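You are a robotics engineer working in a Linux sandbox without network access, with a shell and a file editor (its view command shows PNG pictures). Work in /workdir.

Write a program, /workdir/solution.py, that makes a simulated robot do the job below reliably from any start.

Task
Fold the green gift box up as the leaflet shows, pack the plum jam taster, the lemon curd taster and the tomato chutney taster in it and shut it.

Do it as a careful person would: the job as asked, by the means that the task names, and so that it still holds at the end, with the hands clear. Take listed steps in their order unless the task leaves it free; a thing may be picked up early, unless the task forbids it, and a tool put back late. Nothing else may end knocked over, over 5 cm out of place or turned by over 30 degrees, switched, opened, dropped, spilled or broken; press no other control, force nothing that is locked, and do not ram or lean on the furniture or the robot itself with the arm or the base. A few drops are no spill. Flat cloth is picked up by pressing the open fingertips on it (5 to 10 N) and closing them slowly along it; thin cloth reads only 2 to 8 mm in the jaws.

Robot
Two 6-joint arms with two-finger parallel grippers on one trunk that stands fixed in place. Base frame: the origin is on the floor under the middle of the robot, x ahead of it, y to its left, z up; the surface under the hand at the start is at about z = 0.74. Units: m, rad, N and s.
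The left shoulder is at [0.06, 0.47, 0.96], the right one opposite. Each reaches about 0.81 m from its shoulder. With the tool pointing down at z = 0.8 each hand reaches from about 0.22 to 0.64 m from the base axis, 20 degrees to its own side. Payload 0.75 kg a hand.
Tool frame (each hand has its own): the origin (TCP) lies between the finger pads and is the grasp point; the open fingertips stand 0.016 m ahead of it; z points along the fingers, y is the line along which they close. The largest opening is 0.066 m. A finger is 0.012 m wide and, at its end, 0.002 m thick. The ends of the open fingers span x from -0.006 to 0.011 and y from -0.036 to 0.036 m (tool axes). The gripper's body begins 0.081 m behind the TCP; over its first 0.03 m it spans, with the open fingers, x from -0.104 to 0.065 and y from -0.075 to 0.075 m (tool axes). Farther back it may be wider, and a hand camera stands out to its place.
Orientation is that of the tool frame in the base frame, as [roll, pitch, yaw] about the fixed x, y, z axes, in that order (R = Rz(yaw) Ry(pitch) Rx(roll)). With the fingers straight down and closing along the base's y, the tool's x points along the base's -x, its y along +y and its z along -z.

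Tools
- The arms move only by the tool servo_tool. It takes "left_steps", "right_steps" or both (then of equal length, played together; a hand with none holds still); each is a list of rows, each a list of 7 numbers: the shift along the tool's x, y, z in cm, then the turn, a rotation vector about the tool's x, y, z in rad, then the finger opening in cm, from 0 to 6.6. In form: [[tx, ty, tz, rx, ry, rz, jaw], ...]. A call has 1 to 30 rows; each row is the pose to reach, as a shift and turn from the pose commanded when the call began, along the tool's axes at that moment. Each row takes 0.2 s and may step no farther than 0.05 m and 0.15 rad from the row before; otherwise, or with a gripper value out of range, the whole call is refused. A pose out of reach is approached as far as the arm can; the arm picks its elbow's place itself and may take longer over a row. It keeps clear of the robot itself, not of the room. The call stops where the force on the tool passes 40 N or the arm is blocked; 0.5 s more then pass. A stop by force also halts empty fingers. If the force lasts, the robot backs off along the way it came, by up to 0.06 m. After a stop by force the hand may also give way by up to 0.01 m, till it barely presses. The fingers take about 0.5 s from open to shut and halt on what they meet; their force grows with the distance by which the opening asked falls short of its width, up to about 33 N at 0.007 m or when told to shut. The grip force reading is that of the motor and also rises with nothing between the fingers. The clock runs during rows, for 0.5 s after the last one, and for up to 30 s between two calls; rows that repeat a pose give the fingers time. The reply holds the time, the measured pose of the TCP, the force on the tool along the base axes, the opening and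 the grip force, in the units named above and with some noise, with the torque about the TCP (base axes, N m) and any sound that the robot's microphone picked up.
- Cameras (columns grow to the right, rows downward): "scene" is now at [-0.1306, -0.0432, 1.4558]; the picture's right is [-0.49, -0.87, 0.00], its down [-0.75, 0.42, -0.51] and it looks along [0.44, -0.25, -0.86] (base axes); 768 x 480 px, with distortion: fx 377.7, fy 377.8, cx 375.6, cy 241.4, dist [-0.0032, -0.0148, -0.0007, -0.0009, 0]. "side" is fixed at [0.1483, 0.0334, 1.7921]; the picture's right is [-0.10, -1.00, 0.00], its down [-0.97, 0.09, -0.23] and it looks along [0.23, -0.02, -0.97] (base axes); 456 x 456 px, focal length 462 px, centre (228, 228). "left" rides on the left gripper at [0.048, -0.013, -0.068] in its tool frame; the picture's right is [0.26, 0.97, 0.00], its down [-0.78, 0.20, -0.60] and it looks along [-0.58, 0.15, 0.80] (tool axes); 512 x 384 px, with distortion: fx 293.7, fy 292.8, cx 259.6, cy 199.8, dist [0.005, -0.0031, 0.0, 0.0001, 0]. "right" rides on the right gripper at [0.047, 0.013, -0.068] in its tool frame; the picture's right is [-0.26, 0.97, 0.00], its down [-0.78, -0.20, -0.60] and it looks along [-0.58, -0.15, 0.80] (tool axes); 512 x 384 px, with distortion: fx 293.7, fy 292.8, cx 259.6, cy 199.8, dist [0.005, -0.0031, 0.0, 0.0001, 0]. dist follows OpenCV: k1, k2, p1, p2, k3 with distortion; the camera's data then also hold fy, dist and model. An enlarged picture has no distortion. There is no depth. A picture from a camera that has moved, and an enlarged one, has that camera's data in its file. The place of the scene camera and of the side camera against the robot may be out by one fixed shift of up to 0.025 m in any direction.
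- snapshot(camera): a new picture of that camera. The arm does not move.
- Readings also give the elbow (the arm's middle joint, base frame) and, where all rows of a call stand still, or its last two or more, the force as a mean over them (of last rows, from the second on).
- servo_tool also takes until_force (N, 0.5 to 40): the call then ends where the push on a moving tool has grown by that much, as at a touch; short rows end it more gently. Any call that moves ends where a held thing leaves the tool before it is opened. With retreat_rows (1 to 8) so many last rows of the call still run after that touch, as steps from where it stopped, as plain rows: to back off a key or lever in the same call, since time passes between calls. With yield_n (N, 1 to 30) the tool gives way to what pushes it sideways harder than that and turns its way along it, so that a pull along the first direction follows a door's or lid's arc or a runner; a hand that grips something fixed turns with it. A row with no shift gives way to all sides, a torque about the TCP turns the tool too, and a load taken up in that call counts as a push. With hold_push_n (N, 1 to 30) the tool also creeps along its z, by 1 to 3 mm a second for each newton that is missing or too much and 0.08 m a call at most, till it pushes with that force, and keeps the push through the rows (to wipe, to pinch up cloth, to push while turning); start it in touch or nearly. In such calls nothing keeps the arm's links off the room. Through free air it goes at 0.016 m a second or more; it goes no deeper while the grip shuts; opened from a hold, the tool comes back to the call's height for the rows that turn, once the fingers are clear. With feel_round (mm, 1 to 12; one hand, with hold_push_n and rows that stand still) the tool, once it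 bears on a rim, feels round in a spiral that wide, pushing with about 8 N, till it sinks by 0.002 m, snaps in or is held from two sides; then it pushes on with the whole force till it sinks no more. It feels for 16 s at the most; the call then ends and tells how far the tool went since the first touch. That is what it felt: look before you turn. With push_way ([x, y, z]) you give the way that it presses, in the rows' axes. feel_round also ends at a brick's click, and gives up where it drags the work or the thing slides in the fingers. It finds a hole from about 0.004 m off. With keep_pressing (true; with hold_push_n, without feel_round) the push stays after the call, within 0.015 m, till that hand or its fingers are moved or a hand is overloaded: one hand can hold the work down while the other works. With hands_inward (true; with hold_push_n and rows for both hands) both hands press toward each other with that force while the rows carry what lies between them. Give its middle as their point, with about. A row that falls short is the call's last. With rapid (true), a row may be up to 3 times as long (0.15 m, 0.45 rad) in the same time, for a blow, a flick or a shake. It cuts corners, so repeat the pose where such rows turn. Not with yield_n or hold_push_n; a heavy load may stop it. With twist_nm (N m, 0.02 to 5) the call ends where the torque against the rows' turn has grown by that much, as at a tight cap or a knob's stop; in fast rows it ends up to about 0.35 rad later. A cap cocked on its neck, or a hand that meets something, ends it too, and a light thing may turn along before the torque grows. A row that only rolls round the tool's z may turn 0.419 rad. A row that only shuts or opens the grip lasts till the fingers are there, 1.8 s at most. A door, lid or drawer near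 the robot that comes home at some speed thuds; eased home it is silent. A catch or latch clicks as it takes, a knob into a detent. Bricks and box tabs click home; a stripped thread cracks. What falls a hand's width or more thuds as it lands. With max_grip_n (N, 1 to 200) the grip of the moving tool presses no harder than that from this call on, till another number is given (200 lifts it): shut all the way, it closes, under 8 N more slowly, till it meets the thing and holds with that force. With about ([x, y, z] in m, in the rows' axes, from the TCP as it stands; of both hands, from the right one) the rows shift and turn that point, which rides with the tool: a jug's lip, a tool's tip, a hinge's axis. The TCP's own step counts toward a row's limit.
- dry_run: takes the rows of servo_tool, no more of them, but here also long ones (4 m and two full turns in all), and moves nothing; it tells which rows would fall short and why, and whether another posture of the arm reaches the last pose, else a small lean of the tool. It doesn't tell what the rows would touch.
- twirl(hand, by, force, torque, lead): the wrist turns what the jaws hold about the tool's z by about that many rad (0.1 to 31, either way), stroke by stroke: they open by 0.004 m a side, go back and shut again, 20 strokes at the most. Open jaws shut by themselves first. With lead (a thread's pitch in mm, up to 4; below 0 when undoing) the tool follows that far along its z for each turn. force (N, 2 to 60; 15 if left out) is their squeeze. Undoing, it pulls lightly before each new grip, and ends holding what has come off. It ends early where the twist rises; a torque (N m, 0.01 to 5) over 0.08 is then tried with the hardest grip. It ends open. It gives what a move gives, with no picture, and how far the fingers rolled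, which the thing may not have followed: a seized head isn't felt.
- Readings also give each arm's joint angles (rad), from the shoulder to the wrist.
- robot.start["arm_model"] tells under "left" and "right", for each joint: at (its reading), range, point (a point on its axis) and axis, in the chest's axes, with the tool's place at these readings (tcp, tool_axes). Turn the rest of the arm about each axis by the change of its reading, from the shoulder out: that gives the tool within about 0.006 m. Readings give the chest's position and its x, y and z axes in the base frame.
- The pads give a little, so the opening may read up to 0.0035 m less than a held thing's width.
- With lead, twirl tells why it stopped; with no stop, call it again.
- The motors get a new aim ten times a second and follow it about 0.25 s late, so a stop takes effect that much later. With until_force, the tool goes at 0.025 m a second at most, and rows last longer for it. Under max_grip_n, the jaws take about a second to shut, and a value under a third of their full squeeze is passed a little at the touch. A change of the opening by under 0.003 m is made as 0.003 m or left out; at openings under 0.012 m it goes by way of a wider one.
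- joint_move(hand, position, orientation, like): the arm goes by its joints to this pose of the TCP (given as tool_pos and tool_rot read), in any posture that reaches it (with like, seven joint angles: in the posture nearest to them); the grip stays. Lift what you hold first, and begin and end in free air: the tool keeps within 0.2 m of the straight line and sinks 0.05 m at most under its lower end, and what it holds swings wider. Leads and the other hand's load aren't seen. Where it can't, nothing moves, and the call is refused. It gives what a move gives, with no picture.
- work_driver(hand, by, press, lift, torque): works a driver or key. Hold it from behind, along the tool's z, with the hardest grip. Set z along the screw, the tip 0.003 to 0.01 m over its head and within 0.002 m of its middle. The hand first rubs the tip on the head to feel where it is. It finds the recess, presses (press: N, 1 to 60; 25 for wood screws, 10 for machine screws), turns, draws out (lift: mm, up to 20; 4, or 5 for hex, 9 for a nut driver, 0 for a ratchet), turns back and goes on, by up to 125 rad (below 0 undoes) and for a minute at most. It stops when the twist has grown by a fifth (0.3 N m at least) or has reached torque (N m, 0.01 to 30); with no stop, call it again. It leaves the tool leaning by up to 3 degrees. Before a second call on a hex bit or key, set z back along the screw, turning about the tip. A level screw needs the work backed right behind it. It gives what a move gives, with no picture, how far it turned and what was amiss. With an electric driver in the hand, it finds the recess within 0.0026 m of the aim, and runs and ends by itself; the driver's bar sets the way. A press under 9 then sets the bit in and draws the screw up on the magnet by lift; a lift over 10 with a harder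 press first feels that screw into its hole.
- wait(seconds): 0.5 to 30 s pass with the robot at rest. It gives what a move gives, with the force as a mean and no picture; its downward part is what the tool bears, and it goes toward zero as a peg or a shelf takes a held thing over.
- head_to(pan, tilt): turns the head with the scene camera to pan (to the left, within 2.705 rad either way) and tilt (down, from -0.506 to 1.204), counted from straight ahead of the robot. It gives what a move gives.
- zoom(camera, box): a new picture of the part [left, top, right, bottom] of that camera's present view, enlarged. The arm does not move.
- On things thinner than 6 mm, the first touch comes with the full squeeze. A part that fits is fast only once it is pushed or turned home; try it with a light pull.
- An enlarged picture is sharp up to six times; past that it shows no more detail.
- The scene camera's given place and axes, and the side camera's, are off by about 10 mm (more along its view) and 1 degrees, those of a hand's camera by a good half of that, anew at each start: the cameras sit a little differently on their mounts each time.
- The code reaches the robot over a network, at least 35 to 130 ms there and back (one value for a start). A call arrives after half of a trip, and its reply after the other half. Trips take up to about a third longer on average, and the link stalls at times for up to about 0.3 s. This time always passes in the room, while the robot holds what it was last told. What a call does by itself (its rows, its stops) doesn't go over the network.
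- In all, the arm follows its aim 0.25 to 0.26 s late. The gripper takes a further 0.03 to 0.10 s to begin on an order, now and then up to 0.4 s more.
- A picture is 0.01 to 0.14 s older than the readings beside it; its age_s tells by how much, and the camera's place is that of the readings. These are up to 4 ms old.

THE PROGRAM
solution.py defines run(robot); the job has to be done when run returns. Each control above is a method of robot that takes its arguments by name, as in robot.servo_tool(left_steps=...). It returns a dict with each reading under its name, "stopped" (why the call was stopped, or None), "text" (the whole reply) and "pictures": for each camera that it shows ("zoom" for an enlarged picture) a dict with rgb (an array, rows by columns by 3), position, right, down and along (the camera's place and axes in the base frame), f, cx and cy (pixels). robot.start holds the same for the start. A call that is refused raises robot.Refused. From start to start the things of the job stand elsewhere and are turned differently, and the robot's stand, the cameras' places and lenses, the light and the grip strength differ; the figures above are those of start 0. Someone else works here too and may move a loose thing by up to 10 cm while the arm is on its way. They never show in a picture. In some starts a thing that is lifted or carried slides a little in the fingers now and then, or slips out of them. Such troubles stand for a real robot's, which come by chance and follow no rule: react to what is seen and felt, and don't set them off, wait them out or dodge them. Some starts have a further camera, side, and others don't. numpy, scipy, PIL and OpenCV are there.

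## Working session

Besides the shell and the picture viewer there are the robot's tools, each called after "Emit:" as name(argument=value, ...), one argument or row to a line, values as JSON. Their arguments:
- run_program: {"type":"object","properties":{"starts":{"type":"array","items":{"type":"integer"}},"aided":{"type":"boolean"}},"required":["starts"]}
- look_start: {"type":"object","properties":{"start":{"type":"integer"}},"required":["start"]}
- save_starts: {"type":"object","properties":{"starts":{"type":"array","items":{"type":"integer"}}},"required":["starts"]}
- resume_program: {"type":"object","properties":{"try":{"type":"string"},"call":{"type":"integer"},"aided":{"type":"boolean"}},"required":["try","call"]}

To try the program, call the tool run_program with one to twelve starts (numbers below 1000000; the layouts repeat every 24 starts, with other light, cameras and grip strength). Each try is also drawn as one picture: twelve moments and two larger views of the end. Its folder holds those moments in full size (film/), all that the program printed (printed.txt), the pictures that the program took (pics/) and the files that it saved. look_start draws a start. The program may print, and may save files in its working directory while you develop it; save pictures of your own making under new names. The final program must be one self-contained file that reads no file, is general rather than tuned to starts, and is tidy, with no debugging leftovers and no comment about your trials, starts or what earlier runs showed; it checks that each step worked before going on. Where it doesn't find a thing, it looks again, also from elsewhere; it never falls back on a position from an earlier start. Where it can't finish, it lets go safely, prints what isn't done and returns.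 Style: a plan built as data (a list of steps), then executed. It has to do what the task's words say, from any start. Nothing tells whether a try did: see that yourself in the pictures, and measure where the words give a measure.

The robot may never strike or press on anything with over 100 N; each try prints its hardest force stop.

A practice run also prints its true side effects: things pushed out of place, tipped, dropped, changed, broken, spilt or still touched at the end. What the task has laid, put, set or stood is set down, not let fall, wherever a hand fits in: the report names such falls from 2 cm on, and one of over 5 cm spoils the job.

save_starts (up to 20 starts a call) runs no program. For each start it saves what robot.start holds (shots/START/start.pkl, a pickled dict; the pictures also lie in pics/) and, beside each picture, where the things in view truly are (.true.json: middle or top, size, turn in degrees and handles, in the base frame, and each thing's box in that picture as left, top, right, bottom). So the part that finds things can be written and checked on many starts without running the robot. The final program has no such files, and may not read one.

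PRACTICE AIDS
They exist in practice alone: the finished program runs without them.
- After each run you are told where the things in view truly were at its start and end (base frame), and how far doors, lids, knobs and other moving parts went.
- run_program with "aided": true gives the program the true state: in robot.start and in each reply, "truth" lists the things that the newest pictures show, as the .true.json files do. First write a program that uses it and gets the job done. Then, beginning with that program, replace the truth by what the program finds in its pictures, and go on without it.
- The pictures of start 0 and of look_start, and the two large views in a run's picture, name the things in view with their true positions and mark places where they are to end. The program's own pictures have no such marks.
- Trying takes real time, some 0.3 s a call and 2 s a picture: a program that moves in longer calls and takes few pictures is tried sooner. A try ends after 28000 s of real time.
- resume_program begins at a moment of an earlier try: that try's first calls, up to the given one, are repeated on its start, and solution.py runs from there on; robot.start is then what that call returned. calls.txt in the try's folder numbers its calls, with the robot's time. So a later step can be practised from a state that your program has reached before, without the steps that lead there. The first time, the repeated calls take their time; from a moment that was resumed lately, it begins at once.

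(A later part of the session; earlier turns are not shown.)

```bash
cd /workdir && cat src/p1_base.py src/p4_rig.py
```

```text
import itertools

import cv2
import numpy as np
from scipy.ndimage import map_coordinates
from scipy.optimize import least_squares
from scipy.spatial.transform import Rotation

inv = np.linalg.inv
norm = np.linalg.norm
HANDS = ("left", "right")
TABLE = 740.0


class Failed(Exception):
    """A step could not be done."""


# ---------------------------------------------------------------- geometry (mm)

def sind(a):
    return np.sin(np.radians(a))


def cosd(a):
    return np.cos(np.radians(a))


def unit(v):
    v = np.asarray(v, float)
    return v / norm(v)


def spin(vector):
    """Rotation matrix of a rotation vector."""
    return cv2.Rodrigues(np.asarray(vector, float))[0]


def rotvec(R):
    return Rotation.from_matrix(R).as_rotvec()


def pose(R=np.eye(3), p=(0, 0, 0)):
    T = np.eye(4)
    T[:3, :3], T[:3, 3] = R, p
    return T


def twist(x):
    return pose(spin(x[3:]), x[:3])


def flat_pose(x, y, yaw):
    """Pose on the table; yaw in degrees."""
    return pose(spin([0, 0, np.radians(yaw)]), (x, y, TABLE))


def yaw_of(T):
    return np.degrees(np.arctan2(T[1, 0], T[0, 0]))


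def hinged(point, axis, degrees):
    """The motion that turns about a line."""
    R = spin(np.asarray(axis, float) * np.radians(degrees))
    return pose(R, point - R @ point)


def carry(T, points):
    return np.asarray(points, float) @ T[:3, :3].T + T[:3, 3]


def blend(A, B, t):
    return pose(A[:3, :3] @ spin(t * rotvec(A[:3, :3].T @ B[:3, :3])), (1 - t) * A[:3, 3] + t * B[:3, 3])


def apart(A, B):
    return norm(A[:3, 3] - B[:3, 3]), norm(rotvec(A[:3, :3].T @ B[:3, :3]))


def solve_robust(residual, start, prior, scale, rounds=3):
    """Gauss-Newton with Cauchy weights; prior is the spread of each unknown about zero."""
    x = np.array(start, float)
    for _ in range(rounds):
        r = residual(x)
        J = np.array([(residual(x + e * prior * 1e-3) - r) / 1e-3 for e in np.eye(len(x))]).T
        w = 1 / (1 + (r / scale) ** 2) / scale ** 2
        H = J.T @ (J * w[:, None]) + np.eye(len(x))
        x -= prior * np.linalg.solve(H, J.T @ (w * r) + x / prior)
    return x, prior * np.sqrt(np.diag(inv(H)))


# ---------------------------------------------------------------- the arms

TIP = np.array([3.3, 0.0, 16.0])
JOINTS = [0, 1, 3, 4, 5, 6]
STIFFNESS = np.array([50.0, 265.0, 227.0, 20.0, 45.0, 10.0])


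class Arm:
    """Kinematics of one arm, with its calibration and a model of its soft, sticky joints."""

    def __init__(self, name, start):
        model = start["arm_model"][name]
        chest = np.array(start["chest position"])
        self.name = name
        self.zero = np.array(model["at"])[JOINTS]
        self.limits = np.array(model["range"])[JOINTS]
        self.points = 1000 * (np.array(model["point"])[JOINTS] + chest)
        self.axes = np.array([unit(a) for a in np.array(model["axis"])[JOINTS]])
        self.home = pose(spin(rotvec(np.array(model["tool_axes"]).T)), 1000 * (model["tcp"] + chest))
        self.offset = np.zeros(6)
        self.droop = np.zeros(6)
        self.mount = np.eye(4)
        self.learnt = np.zeros((2, 6))
        self.read(start)
        self.jaw = self.width
        self.resume()

    def chain(self, q):
        T, axes, points = np.eye(4), [], []
        for axis, point, angle in zip(self.axes, self.points, q - self.zero):
            axes.append(T[:3, :3] @ axis)
            points.append(T[:3, :3] @ point + T[:3, 3])
            R = spin(axis * angle)
            T = T @ pose(R, point - R @ point)
        return T @ self.home, np.array(axes), np.array(points)

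    def weight(self, q):
        """Torque of the arm's own weight on each joint (N m)."""
        T, axes, p = self.chain(q)
        centres = np.array([p[0], 0.3 * p[1] + 0.7 * p[2], (p[2] + p[3]) / 2, (p[3] + p[4]) / 2,
                            (p[4] + p[5]) / 2, carry(T, (-14, 0, -100))])
        force = 9.81e-3 * np.array([0, 0.79, 0.32, 0.41, 0.115, 0.7])
        lever = np.cumsum((centres * force[:, None])[::-1], 0)[::-1] - p * np.cumsum(force[::-1])[::-1, None]
        return lever[:, 0] * axes[:, 1] - lever[:, 1] * axes[:, 0]

    def inverse(self, T, q):
        """Joint angles near q that give the nominal pose T, or None."""
        q = np.array(q, float)
        for _ in range(60):
            F, axes, points = self.chain(q)
            error = np.r_[(T[:3, 3] - F[:3, 3]) / 300, rotvec(T[:3, :3] @ F[:3, :3].T)]
            if np.abs(error).max() < 2e-5:
                return q
            J = np.vstack([np.cross(axes, F[:3, 3] - points).T / 300, axes.T])
            step = np.linalg.solve(J.T @ J + 1e-5 * np.eye(6), J.T @ error)
            q += step * min(1, 0.3 / np.abs(step).max())
        return None

    def bend(self, q):
        return self.offset + self.droop * self.weight(q)

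    def true_pose(self, q):
        return self.chain(q + self.bend(q))[0]

    def reach(self, T, near):
        """Joint readings at which the tool truly is at T, or None."""
        q = self.inverse(T, near + self.offset)
        if q is None:
            return None
        q = q - self.bend(q - self.offset)
        inside = np.all(q > self.limits[:, 0] + 0.04) and np.all(q < self.limits[:, 1] - 0.04)
        return q if inside else None

    def posture(self, T):
        """The easiest joint readings for the true pose T, whatever the arm's present posture, or None."""
        wrist = carry(T, (0, 0, -200)) - self.points[0]
        found = []
        for roll, turn in itertools.product((0.0, -1.2, 1.2), (0.0, -2.0, 2.0)):
            seed = np.array([self.zero[0], 0.4, 1.0, roll, 1.0, turn])
            now = self.chain(seed)[2][4] - self.points[0]
            seed[0] += np.arctan2(wrist[1], wrist[0]) - np.arctan2(now[1], now[0])
            q = self.inverse(T, seed)
            for flip in (0, 1) if q is not None else ():
                other = np.r_[q[:3], q[3:] * (1, 1 - 2 * flip, 1) + flip * np.array([np.pi, 0, np.pi])]
                found.append(self.reach(T, (other + np.pi) % (2 * np.pi) - np.pi))
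            if any(q is not None for q in found):
                return min((q for q in found if q is not None), key=lambda q: abs(q[3]) + 0.3 * abs(q[5]) - 0.5 * np.sign(q[4]))
        return None

    def read(self, reply):
        key = self.name + "_"
        self.read_pose = pose(Rotation.from_euler("xyz", reply[key + "tool_rot"]).as_matrix(),
                              1000 * np.array(reply[key + "tool_pos"]))
        self.q = np.array(reply[key + "joint angles"])[JOINTS]
        F, axes, points = self.chain(self.q)
        J = np.vstack([np.cross(axes, F[:3, 3] - points).T / 0.3, axes.T / 1e-3, np.eye(6) / 5e-4])
        error = np.r_[(self.read_pose[:3, 3] - F[:3, 3]) / 0.3,
                      rotvec(self.read_pose[:3, :3] @ F[:3, :3].T) / 1e-3, np.zeros(6)]
        self.q = self.q + np.linalg.lstsq(J, error, rcond=None)[0]
        self.pose = self.true_pose(self.q)
        self.width = 1000 * reply[key + "width"]
        self.force = np.array(reply.get(key + "mean force", reply[key + "force"]))

    def resume(self, commanded=None):
        """Take the present place as the one that is wanted."""
        self.commanded = self.read_pose if commanded is None else commanded
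        self.want, self.goal = self.q.copy(), self.pose
        self.slip, self.push = np.zeros(6), np.zeros(3)
        self.aim = self.inverse(self.commanded, self.q)

    def lead(self, q, slip, push):
        """How far the joints' aims must lie beyond q to get there and to press with push (N)."""
        T, axes, points = self.chain(q)
        pressing = np.cross(axes, carry(T, TIP) - points) @ push / 1000
        weight = self.weight(q)
        sag = -np.array([0, 2.7, 3.1, 8, 8, 0]) * 1e-3 * weight
        load = np.abs(weight - pressing)
        friction = 1e-3 * (np.array([4.5, 1.0, 1.0, 3.0, 2.0, 4.5]) + np.array([1.5, 1.6, 2.3, 3, 3, 0]) * load)
        learnt = self.learnt[0] * (1 - slip) / 2 + self.learnt[1] * (1 + slip) / 2
        return sag + friction * slip + learnt + pressing / STIFFNESS

    def learn(self, before):
        """Refine the friction model from a move through free air."""
        moved = (np.abs(self.slip) > 0.95) & ((self.q - before) * self.slip > -1e-3)
        for j in np.flatnonzero(moved):
            side = int(self.slip[j] > 0)
            self.learnt[side, j] = np.clip(self.learnt[side, j] + 0.7 * (self.want[j] - self.q[j]), -0.012, 0.012)


# ---------------------------------------------------------------- moving and looking

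def hand_pose(tip, pointing, closing, finger=0.0):
    """Tool pose with the fingertips' middle at tip; with finger, the point that far along closing is at tip."""
    z = unit(pointing)
    y = unit(closing - z * np.dot(closing, z))
    R = np.c_[np.cross(y, z), y, z]
    return pose(R, tip - R @ (TIP + (0, finger, 0)))


def tip_of(T, finger=0.0):
    return carry(T, TIP + (0, finger, 0))


class Rig:
    """The robot with calibrated arms; poses are true poses in the base frame."""

    def __init__(self, robot):
        self.robot = robot
        self.arms = {name: Arm(name, robot.start) for name in HANDS}
        self.scene = View(robot.start["pictures"]["scene"])
        self.scene_error = np.eye(4)
        self.reply = robot.start

    def note(self, reply):
        self.reply = reply
        for arm in self.arms.values():
            arm.read(reply)
        return reply

    def look(self, hand):
        arm = self.arms[hand]
        view = View(self.robot.snapshot(camera=hand)["pictures"][hand])
        view.q, view.width, view.read_pose = arm.q, arm.width, arm.read_pose
        view.pose = arm.pose @ arm.mount
        return view

    def look_around(self):
        self.scene = View(self.robot.snapshot(camera="scene")["pictures"]["scene"])
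        self.scene.pose = self.scene.given @ self.scene_error
        return self.scene

    def look_at(self, points):
        """An enlarged picture of the scene camera that holds these points."""
        height, width = self.scene.rgb.shape[:2]
        pixels = self.scene.project(points)
        low, high = pixels.min(0), pixels.max(0)
        half = max((high - low)[0] / width, (high - low)[1] / height, 1 / 6) * np.array([width, height]) / 2
        half = np.minimum(half, (width / 2, height / 2))
        middle = np.clip((low + high) / 2, half, (width, height) - half)
        box = [float(c) for c in (*(middle - half), *(middle + half))]
        view = View(self.robot.zoom(camera="scene", box=box)["pictures"]["zoom"])
        view.pose = view.given @ self.scene_error
        return view

    def turn_head(self, point):
        offset = np.asarray(point) - (-120, 0, 1460)
        self.note(self.robot.head_to(pan=float(np.arctan2(offset[1], offset[0])),
                                     tilt=float(min(1.2, np.arctan2(-offset[2], norm(offset[:2]))))))
        return self.look_around()

    def swing(self, hand, q):
        """Go to these joint angles by the joints."""
        arm = self.arms[hand]
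        T = arm.chain(q)[0]
        self.note(self.robot.joint_move(
            hand=hand, position=list(T[:3, 3] / 1000), like=list(np.insert(q, 2, 0.0)),
            orientation=list(Rotation.from_matrix(T[:3, :3]).as_euler("xyz"))))
        arm.resume(None if self.reply["stopped"] else T)

    def travel(self, hand, T):
        """Go through free air to the pose T, in the posture that suits it."""
        q = self.arms[hand].posture(T)
        if q is None:
            raise Failed(f"the {hand} hand can't reach {np.round(tip_of(T))}")
        self.swing(hand, q)

    def plan_rows(self, paths, pace):
        """Cut the hands' paths into rows of (pose, joint angles, opening, push)."""
        rows = {hand: [] for hand in paths}
        state = {hand: (self.arms[hand].goal, self.arms[hand].want, self.arms[hand].jaw, self.arms[hand].push)
                 for hand in paths}
        for index in range(max(map(len, paths.values()))):
            targets = {hand: path[min(index, len(path) - 1)] for hand, path in paths.items()}
            gaps = [(*apart(state[hand][0], targets[hand].pose), norm(targets[hand].push - state[hand][3]))
                    for hand in paths]
            count = int(np.ceil(max(max(d / pace, a / min(0.1, pace / 100), f / 6, 0.01) for d, a, f in gaps) - 1e-6))
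            for hand, target in targets.items():
                T0, q, jaw0, push0 = state[hand]
                jaw1 = jaw0 if target.jaw is None else target.jaw
                for t in np.arange(1, count + 1) / count:
                    T = blend(T0, target.pose, t)
                    before, q = q, self.arms[hand].reach(T, q)
                    if q is None or np.abs(q - before).max() > 0.45:
                        raise Failed(f"the {hand} hand can't get to {np.round(tip_of(T))}")
                    state[hand] = T, q, jaw0 + t * (jaw1 - jaw0), push0 + t * (target.push - push0)
                    rows[hand].append(state[hand])
        return rows

    def move(self, paths, pace=30.0, free=False, ease=0.001, **options):
        """Play the hands' paths (lists of Aim) together; pace is in mm a row."""
        rows = self.plan_rows(paths, pace)
        for first in range(0, len(next(iter(rows.values()))), 30):
            steps, before = {}, {}
            for hand in paths:
                arm = self.arms[hand]
                before[hand], origin, steps[hand + "_steps"] = arm.q, inv(arm.commanded), []
                for arm.goal, q, arm.jaw, arm.push in rows[hand][first:first + 30]:
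                    arm.slip = np.clip(arm.slip + (q - arm.want) / ease, -1, 1)
                    arm.want, arm.aim = q, q + arm.lead(q, arm.slip, arm.push)
                    arm.commanded = arm.chain(arm.aim)[0]
                    step = origin @ arm.commanded
                    steps[hand + "_steps"].append([*(step[:3, 3] / 10), *rotvec(step[:3, :3]), arm.jaw / 10])
            self.note(self.robot.servo_tool(**steps, **options))
            if self.reply["stopped"]:
                for hand in paths:
                    self.arms[hand].resume()
                raise Failed(f"a move was stopped: {self.reply['stopped']}")
            for hand in paths if free else ():
                self.arms[hand].learn(before[hand])

    def miss(self, hand):
        arm = self.arms[hand]
        return tip_of(arm.pose) - tip_of(arm.goal)

    def settle(self, hands, tolerance=1.0, tries=3):
        """Correct free hands till they are where they were sent."""
        for _ in range(tries):
            off = [hand for hand in hands if norm(self.miss(hand)) > tolerance]
            if not off:
                return
            for hand in off:
                arm = self.arms[hand]
                error = arm.want - arm.q
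                arm.slip = np.where(np.abs(error) > 0.001, np.sign(error), 0.8 * arm.slip)
            self.move({hand: [Aim(self.arms[hand].goal)] for hand in off}, free=True)


class Aim:
    """A pose to reach, with the opening (mm) and the force to press with (N, base axes)."""

    def __init__(self, pose, jaw=None, push=(0, 0, 0)):
        self.pose, self.jaw, self.push = pose, jaw, np.array(push, float)
```

```bash
cd /workdir && cat src/p2_vision.py src/p3_box.py src/p5_find.py src/p6_moves.py
```

```text
# ---------------------------------------------------------------- pictures

class View:
    """A picture with its camera; given is the camera's pose as the robot tells it."""

    def __init__(self, picture):
        self.rgb = picture["rgb"]
        axes = np.c_[picture["right"], picture["down"], picture["along"]]
        self.given = pose(spin(rotvec(axes)), 1000 * np.array(picture["position"]))
        self.pose = self.given
        self.focal = np.array([picture["f"], picture.get("fy", picture["f"])])
        self.centre = np.array([picture["cx"], picture["cy"]])
        self.dist = picture.get("dist")
        smooth = cv2.GaussianBlur(self.rgb.astype(np.float32), (0, 0), 0.8)
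        self.smooth = smooth
        self.green = (smooth[..., 1] - smooth[..., 0]) / (smooth.sum(-1) + 40)
        self.bright = smooth.max(-1)

    def pixels(self, points):
        """Where points, given in the camera's axes, show."""
        xy = points[..., :2] / np.maximum(points[..., 2:], 1.0)
        if self.dist is not None:
            k1, k2, p1, p2, _ = self.dist
            x, y = xy[..., 0], xy[..., 1]
            r2 = np.minimum(x * x + y * y, 2)
            gain = 1 + k1 * r2 + k2 * r2 * r2
            xy = np.stack([x * gain + 2 * p1 * x * y + p2 * (r2 + 2 * x * x),
                           y * gain + p1 * (r2 + 2 * y * y) + 2 * p2 * x * y], -1)
        return self.centre + self.focal * xy

    def project(self, points):
        return self.pixels(carry(inv(self.pose), points))

    def on_level(self, pixels, z):
        """The points at height z that show at these pixels."""
        xy = (np.asarray(pixels, float) - self.centre) / self.focal
        for _ in range(3):
            xy = xy + (pixels - self.pixels(np.insert(xy, 2, 1, -1))) / self.focal
        rays = np.insert(xy, 2, 1, -1) @ self.pose[:3, :3].T
        return self.pose[:3, 3] + rays * (z - self.pose[2, 3]) / rays[..., 2:]

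    def normals(self, points, along, outward):
        """Pixels of edge points (camera axes) and the edges' outward normals in the picture."""
        at = self.pixels(points)
        tangent = self.pixels(points + 0.1 * along) - at
        normal = np.c_[tangent[:, 1], -tangent[:, 0]] / (norm(tangent, axis=1)[:, None] + 1e-9)
        side = np.sum(normal * (self.pixels(points + 0.1 * outward) - at), 1)
        return at, normal * np.where(side < 0, -1, 1)[:, None]


def find_edges(channel, at, normal, reach, rate):
    """Search along each normal for the step that rate() likes best; gives its pixel and its score."""
    steps = np.arange(-reach - 3, reach + 3.1, 0.5)
    line = at[:, None] + steps[None, :, None] * normal[:, None]
    profile = map_coordinates(channel, [line[..., 1], line[..., 0]], order=1, cval=np.nan)
    inside, outside = profile[:, :-12], profile[:, 12:]
    score = np.nan_to_num(rate(inside, outside, profile[:, 8:-4] - profile[:, 4:-8]))
    score = score * np.exp(-0.5 * (steps[6:-6] / reach) ** 2)
    rows, best = np.arange(len(at)), score.argmax(1)
    window = profile[rows[:, None], best[:, None] + np.arange(13)]
    share = (window - window[:, -1:]) / (window[:, :1] - window[:, -1:] + 1e-9)
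    shift = np.nan_to_num(steps[best] - 0.25 + 0.5 * np.clip(share, 0, 1).sum(1))
    return at + shift[:, None] * normal, score[rows, best]


def card_to_wood(inside, outside, step):
    return -step / 0.02 * ((inside > 0.03) & (outside < -0.045))


def finger_to_light(inside, outside, step):
    return step / (inside + outside + 10) / 0.08 * ((inside < 60) & (outside > 1.5 * inside + 15))


def finger_edges(width):
    """Points on the fingertips' outline as a hand's camera sees it, with directions along and outward."""
    points, along, outward = [], [], []
    for side in (1, -1):
        outer = np.array([8.15, side * (width / 2 + 2.15), 16])
        inner = np.array([8.15, side * width / 2, 16])
        back = np.array([-1.6, side * width / 2, 16])
        for a, b, out, n in ((outer, outer + 34 * np.array([0.21, side * 0.42, -1]), (1, 0, 0.3), 14),
                             (inner, back, (0, -side, 0.3), 8),
                             (back, back + 34 * np.array([-0.35, side * 0.09, -1]), (-1, -side, 0), 14)):
            for t in np.linspace(0.12, 0.88, n):
                points.append(a + t * (b - a))
                along.append(unit(b - a))
                outward.append(out)
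    return np.array(points), np.array(along), np.array(outward, float)


def fit_mount(views):
    """The true pose of a hand's camera in its tool frame, from the outline of its own fingers."""
    nominal = inv(inv(views[0].read_pose) @ views[0].given)
    models = [finger_edges(view.width) for view in views]
    prior, x = np.array([3.5, 3.5, 7, 0.007, 0.007, 0.007]), np.zeros(6)
    for reach in (45, 30, 20, 10, 6, 4, 3):
        M, seen = twist(x) @ nominal, []
        for view, (points, along, outward) in zip(views, models):
            at, normal = view.normals(carry(M, points), along @ M[:3, :3].T, outward @ M[:3, :3].T)
            found, score = find_edges(view.bright, at, normal, reach, finger_to_light)
            seen.append((view, points[score > 1], found[score > 1], normal[score > 1]))

        def residual(x):
            M = twist(x) @ nominal
            return np.concatenate([np.sum((v.pixels(carry(M, p)) - f) * n, 1) for v, p, f, n in seen])

        x, _ = solve_robust(residual, x, prior, max(0.7, reach / 4), 2)
    if np.sum(np.abs(residual(x)) < 0.7) < 30 * len(views):
        raise Failed("the fingers do not show clearly in the hand's camera")
    return inv(twist(x) @ nominal)


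# ---------------------------------------------------------------- the box

CARD = 3.0
LEFT, RIGHT = 1, -1


class Panel:
    """A piece of the blank, in the flat blank's frame: u toward the lid, v to the left, z up."""

    def __init__(self, parent, point, axis, outline):
        self.parent, self.axis = parent, np.array(axis, float)
        self.point = np.array([*point, CARD / 2])
        outline = np.array(outline, float)
        after = np.roll(outline, -1, 0)
        area = np.sum(outline[:, 0] * after[:, 1] - outline[:, 1] * after[:, 0])
        self.outline = outline if area > 0 else outline[::-1]


def both_sides(half):
    return half + [(u, -v) for u, v in half[::-1]]


def make_panels():
    panels = {
        "floor": Panel(None, (0, 0), (0, 0, 0), both_sides([(-56.5, 93.2), (56.5, 93.2)])),
        "front": Panel("floor", (-56.5, 0), (0, 1, 0), both_sides(
            [(-110.7, 2.5), (-113.5, 7.2), (-120.5, 10), (-120.5, 90), (-56.5, 90)])),
        "back": Panel("floor", (56.5, 0), (0, -1, 0), both_sides([(56.5, 90), (121.6, 90)])),
        "lid": Panel("back", (121.6, 0), (0, -1, 0), both_sides([(121.6, 82.2), (230.7, 82.2)])),
        "flap": Panel("lid", (230.7, 0), (0, -1, 0), both_sides(
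            [(230.7, 77), (267.7, 77), (276, 75.3), (283.3, 70.6), (288, 63.4), (289.7, 55)])),
    }
    for side, name in ((LEFT, "left "), (RIGHT, "right ")):
        def add(key, parent, v, outline):
            panels[name + key] = Panel(parent, (0, side * v), (side, 0, 0), [(a, side * b) for a, b in outline])

        add("front ear", "front", 90, [(-118.5, 90), (-116.5, 117), (-102, 141.5), (-63.5, 141.5), (-60, 138), (-60, 90)])
        add("back ear", "back", 90, [(119.5, 90), (117.5, 117), (103, 141.5), (63.5, 141.5), (60, 138), (60, 90)])
        add("outer", "floor", 93.2, [(-57.5, 93.2), (-57.5, 158.3), (57.5, 158.3), (57.5, 93.2)])
        add("top", name + "outer", 158.3, [(-53.5, 158.3), (-53.5, 165.1), (53.5, 165.1), (53.5, 158.3)])
        add("inner", name + "top", 165.1, [(-53.5, 165.1), (-51.3, 226.7), (51.3, 226.7), (53.5, 165.1)])
        add("wing", "lid", 82.2, [(124, 82.2), (125, 90), (129, 100), (136, 110), (146, 120), (159, 130),
                                  (170, 137.5), (204.5, 137.5), (224.5, 82.2)])
    return panels


PANELS = make_panels()


def frame(name, angles):
    """Where a panel has gone from its place in the flat blank, with the creases at these angles."""
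    panel = PANELS[name]
    if panel.parent is None:
        return np.eye(4)
    return frame(panel.parent, angles) @ hinged(panel.point, panel.axis, angles.get(name, 0.0))


def within(outline, points):
    """Which points lie in a polygon."""
    a, b = outline, np.roll(outline, -1, 0)
    u, v = points[:, :1], points[:, 1:2]
    crossed = ((a[:, 1] > v) != (b[:, 1] > v)) & (
        u < a[:, 0] + (v - a[:, 1]) * (b[:, 0] - a[:, 0]) / (b[:, 1] - a[:, 1] + 1e-12))
    return crossed.sum(1) % 2 == 1


def rim_points(panel, step=4.0):
    """Points round a panel with the rim's direction and outward normal."""
    points, along = [], []
    for a, b in zip(panel.outline, np.roll(panel.outline, -1, 0)):
        count = int(round(norm(b - a) / step))
        for t in (np.arange(count) + 0.5) / max(count, 1):
            points.append([*(a + t * (b - a)), CARD])
            along.append([*unit(b - a), 0])
    along = np.array(along)
    return np.array(points), along, np.cross(along, (0, 0, 1))


def blank_rim():
    """The part of the flat blank's rim that has bare table beside it."""
    points, along, outward = (np.vstack(part) for part in zip(*map(rim_points, PANELS.values())))
    covered = np.any([within(panel.outline, points + d * outward) for panel in PANELS.values() for d in (1, 4, 8)], 0)
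    tabs = (np.abs(points[:, 1]) > 226) & (np.abs(np.abs(points[:, 0]) - 29) < 14)
    keep = ~covered & ~tabs
    return points[keep], along[keep], outward[keep]


BLANK_RIM = blank_rim()


def fit_blank(view, T, reaches=(40, 30, 20, 12, 8, 5, 3, 3)):
    """Refine T, the flat blank's pose in the camera's axes; also gives the rim points that were found."""
    points, along, outward = BLANK_RIM
    depth = norm(T[:3, 3])
    x, prior = np.zeros(6), np.array([15, 15, 15, 0.04, 0.04, 0.04])
    for reach in reaches:
        M = twist(x) @ T
        in_camera = carry(M, points)
        at, normal = view.normals(in_camera, along @ M[:3, :3].T, outward @ M[:3, :3].T)
        found, score = find_edges(view.green, at, normal, reach, card_to_wood)
        good = (score > 1) & (in_camera[:, 2] > 0.1 * depth)
        seen = points[good], found[good], normal[good]

        def residual(x):
            return np.sum((view.pixels(carry(twist(x) @ T, seen[0])) - seen[1]) * seen[2], 1)

        x, _ = solve_robust(residual, x, prior, max(0.7, reach / 3))
    close = np.abs(residual(x)) < 1.2
    return twist(x) @ T, tuple(part[close] for part in seen)


def calibrate(arms, views, guess):
    """Fit the arms' joint errors and the blank's place to the hands' pictures of the flat blank."""
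    spread = np.r_[[0.015] * 6, 1e-6, 0.0007, 0.002, 0.006, 0.006, 0.01]
    prior = np.r_[8, 8, 1.0, 0.02, np.tile(spread, len(arms))]
    for arm in arms:
        for view in views[arm.name]:
            view.load = arm.weight(view.q)

    def unpack(x):
        return guess @ twist([x[0], x[1], x[2], 0, 0, x[3]]), x[4:].reshape(-1, 2, 6)

    def residual(x):
        blank, errors = unpack(x)
        parts = []
        for arm, (offset, droop) in zip(arms, errors):
            for view in views[arm.name]:
                camera = arm.chain(view.q + offset + droop * view.load)[0] @ arm.mount
                points, found, normal = view.rim
                parts.append(np.sum((view.pixels(carry(inv(camera) @ blank, points)) - found) * normal, 1) / 6)
        return np.concatenate(parts)

    x = np.zeros(len(prior))
    for scale in (3, 1, 0.5):
        x, _ = solve_robust(residual, x, prior, scale)
    blank, errors = unpack(x)
    for arm, (offset, droop) in zip(arms, errors):
        arm.offset, arm.droop = offset, droop
    return blank, 6 * np.median(np.abs(residual(x)))


# ---------------------------------------------------------------- finding things

class Chart:
    """The level z as a view shows it, seen from straight above."""

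    def __init__(self, view, z, low, high, step):
        self.low, self.step = np.array(low, float), step
        x, y = np.meshgrid(np.arange(low[0], high[0], step), np.arange(low[1], high[1], step))
        self.points = np.stack([x, y, np.full_like(x, z)], -1)
        self.pixels = view.project(self.points).astype(np.float32)

    def sample(self, image):
        return cv2.remap(image.astype(np.float32), self.pixels[..., 0], self.pixels[..., 1], cv2.INTER_LINEAR)


def find_blank(view):
    """Rough pose of the flat blank, or None."""
    chart = Chart(view, TABLE + CARD, (-200, -650), (1000, 850), 5.0)
    lit = view.bright > 50
    evidence = chart.sample(1.0 * (lit & (view.green > 0.03)) - (lit & (view.green < -0.045)))
    half, best = 64, (0, None)
    for yaw in np.arange(-180, 180, 3.0):
        shape = np.zeros((2 * half + 1, 2 * half + 1), np.uint8)
        for panel in PANELS.values():
            corners = panel.outline @ flat_pose(0, 0, yaw)[:2, :2].T / chart.step + half
            cv2.fillPoly(shape, [np.int32(16 * corners)], 1, shift=4)
        pattern = 2.0 * shape - cv2.dilate(shape, np.ones((9, 9), np.uint8))
        _, score, _, corner = cv2.minMaxLoc(cv2.matchTemplate(evidence, pattern.astype(np.float32), cv2.TM_CCORR))
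        if score / shape.sum() > best[0]:
            best = score / shape.sum(), flat_pose(*(chart.low + chart.step * (np.array(corner) + half)), yaw)
    return best[1] if best[0] > 0.5 else None


# ---------------------------------------------------------------- hand paths, in the box's frame

U, V, UP = np.eye(3)


def toward(tilt, azimuth):
    """A direction that leans by tilt from straight down."""
    return np.array([sind(tilt) * cosd(azimuth), sind(tilt) * sind(azimuth), -cosd(tilt)])


def fingertip(tip, pointing, closing, jaw, finger=0, push=(0, 0, 0)):
    """Aim for the middle of the fingertips, or with finger +1 or -1 for the tip on that side of closing."""
    return Aim(hand_pose(np.asarray(tip, float), pointing, np.asarray(closing, float), finger * jaw / 2), jaw, push)


def drawn_back(aim, back, up=0):
    return Aim(pose(p=(0, 0, up)) @ aim.pose @ pose(p=(0, 0, -back)), aim.jaw)


def mirrored(aim, side):
    """An aim made for the left side, on the given side."""
    M = np.diag([1.0, side, 1, 1])
    return Aim(M @ aim.pose @ M, aim.jaw, aim.push * (1, side, 1))


def fork(angle, depth, slant, lean, jaw=66, force=0):
    """From the left, one finger behind the back wall and the other before it."""
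    F = frame("back", {"back": angle})
    pointing = np.array([-cosd(lean) * sind(slant), -cosd(lean) * cosd(slant), sind(lean)])
    lag = max(angle - 94, 0)
    clear = 5 * sind(lag) - min(0, max(depth, 0) * (sind(lean) + 0.09))
    tip = carry(F, (103, 90, -clear) + depth * pointing * (1, 1, 0))
    tip[2] = max(tip[2], 2.6)
    closing = -frame("back", {"back": angle - lag})[:3, 2]
    return fingertip(tip, F[:3, :3] @ pointing, closing, jaw, 1, force * F[:3, 2])


def astride(F, point, pointing, inside, outside):
    """The fingertips that far inside and outside of a panel's middle plane, with the hand's camera on top."""
    pointing, normal = F[:3, :3] @ pointing, F[:3, 2]
    middle = carry(F, (*point, CARD / 2)) + normal * (inside - outside) / 2
    return fingertip(middle, pointing, normal * -np.sign(np.cross(normal, pointing)[2]), inside + outside)


def at_ear(wall, angle, along, inside, outside):
    """The left hand at the crease between a wall and its left ear."""
    end, radius, slant = (1, 48, 18) if wall == "back" else (-1, 42, 68)
    pointing = -V * cosd(slant) - end * U * sind(slant)
    return astride(frame(wall, {wall: angle}), (end * (56.5 + radius), 90 + along), pointing, inside, outside)


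def at_front_wall(angle, jaw, force=0):
    """The left hand's hold on the front wall."""
    aim = astride(frame("front", {"front": angle}), (-107, 40), U * cosd(40) - V * sind(40), jaw / 2, jaw / 2)
    return Aim(aim.pose, jaw, -force * UP)


def on_side_wall(outer, rolled, inset, tilt, jaw=None, gap=0, force=0):
    """The left hand's upper finger on the left inner wall; with no jaw given, the other backs the outer wall."""
    F = frame("left inner", {"left outer": outer, "left top": rolled / 2, "left inner": rolled / 2})
    ray = lambda angle: V * cosd(angle) + UP * sind(angle)
    tip = carry(F, (-12, 226.7, 0)) - inset * ray(max(outer + rolled, 114 - tilt)) + gap * V
    tip = tip + 2 * ray(-tilt) * (outer + rolled < 170)
    tip[2] = max(tip[2], 4.5)
    return fingertip(tip, -ray(90 - tilt), -ray(-tilt), (95 - tip[1]) / cosd(tilt) if jaw is None else jaw, 1, force * F[:3, 2])


class Edge:
    """A panel's free edge, worked by the outer finger of a hand that stands over it."""

    def __init__(self, hinge, outward, radius, roll):
        self.hinge, self.outward = np.array([*hinge, CARD / 2]), np.asarray(outward, float)
        self.radius, self.roll = radius, roll

    def ray(self, angle):
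        return self.outward * cosd(angle) + UP * sind(angle)

    def finger(self, tip, tilt, jaw, push):
        return fingertip(tip, -self.ray(90 - tilt), self.roll * self.outward, jaw, self.roll, push)

    def at_rim(self, angle, gap=0, clear=0, squeeze=0, down=0):
        """The fingertip against the rim, level with the panel's underside."""
        tip = self.hinge + (self.radius + gap) * self.ray(angle) + (clear - CARD / 2) * self.ray(angle + 90)
        return self.finger(tip, 8, 66, -squeeze * self.ray(angle) - down * UP)

    def behind(self, angle, gap=0, force=0):
        """The fingertip a little way under the rim, or behind the panel once that is steep."""
        tilt, jaw = np.interp(angle, (70, 150), (15, 20)), np.interp(angle, (70, 150), (66, 40))
        rim = self.hinge + self.radius * self.ray(angle) - CARD / 2 * self.ray(angle + 90)
        tip = rim - 8 * self.ray(max(angle, 84 - tilt)) + gap * self.outward
        tip[2] = max(tip[2], 2.5)
        return self.finger(tip, tilt, jaw, force * self.ray(angle + 90))


def pressing(place, side, tilt, azimuth, jaw, height=0, force=0):
    """Both fingertips side by side on the flat card, the hand leaning to its own side."""
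    pointing = toward(tilt, -side * azimuth)
    return fingertip((*place, CARD + 5 * sind(tilt) + height), pointing, np.cross(UP, pointing), jaw, push=-force * UP)
```

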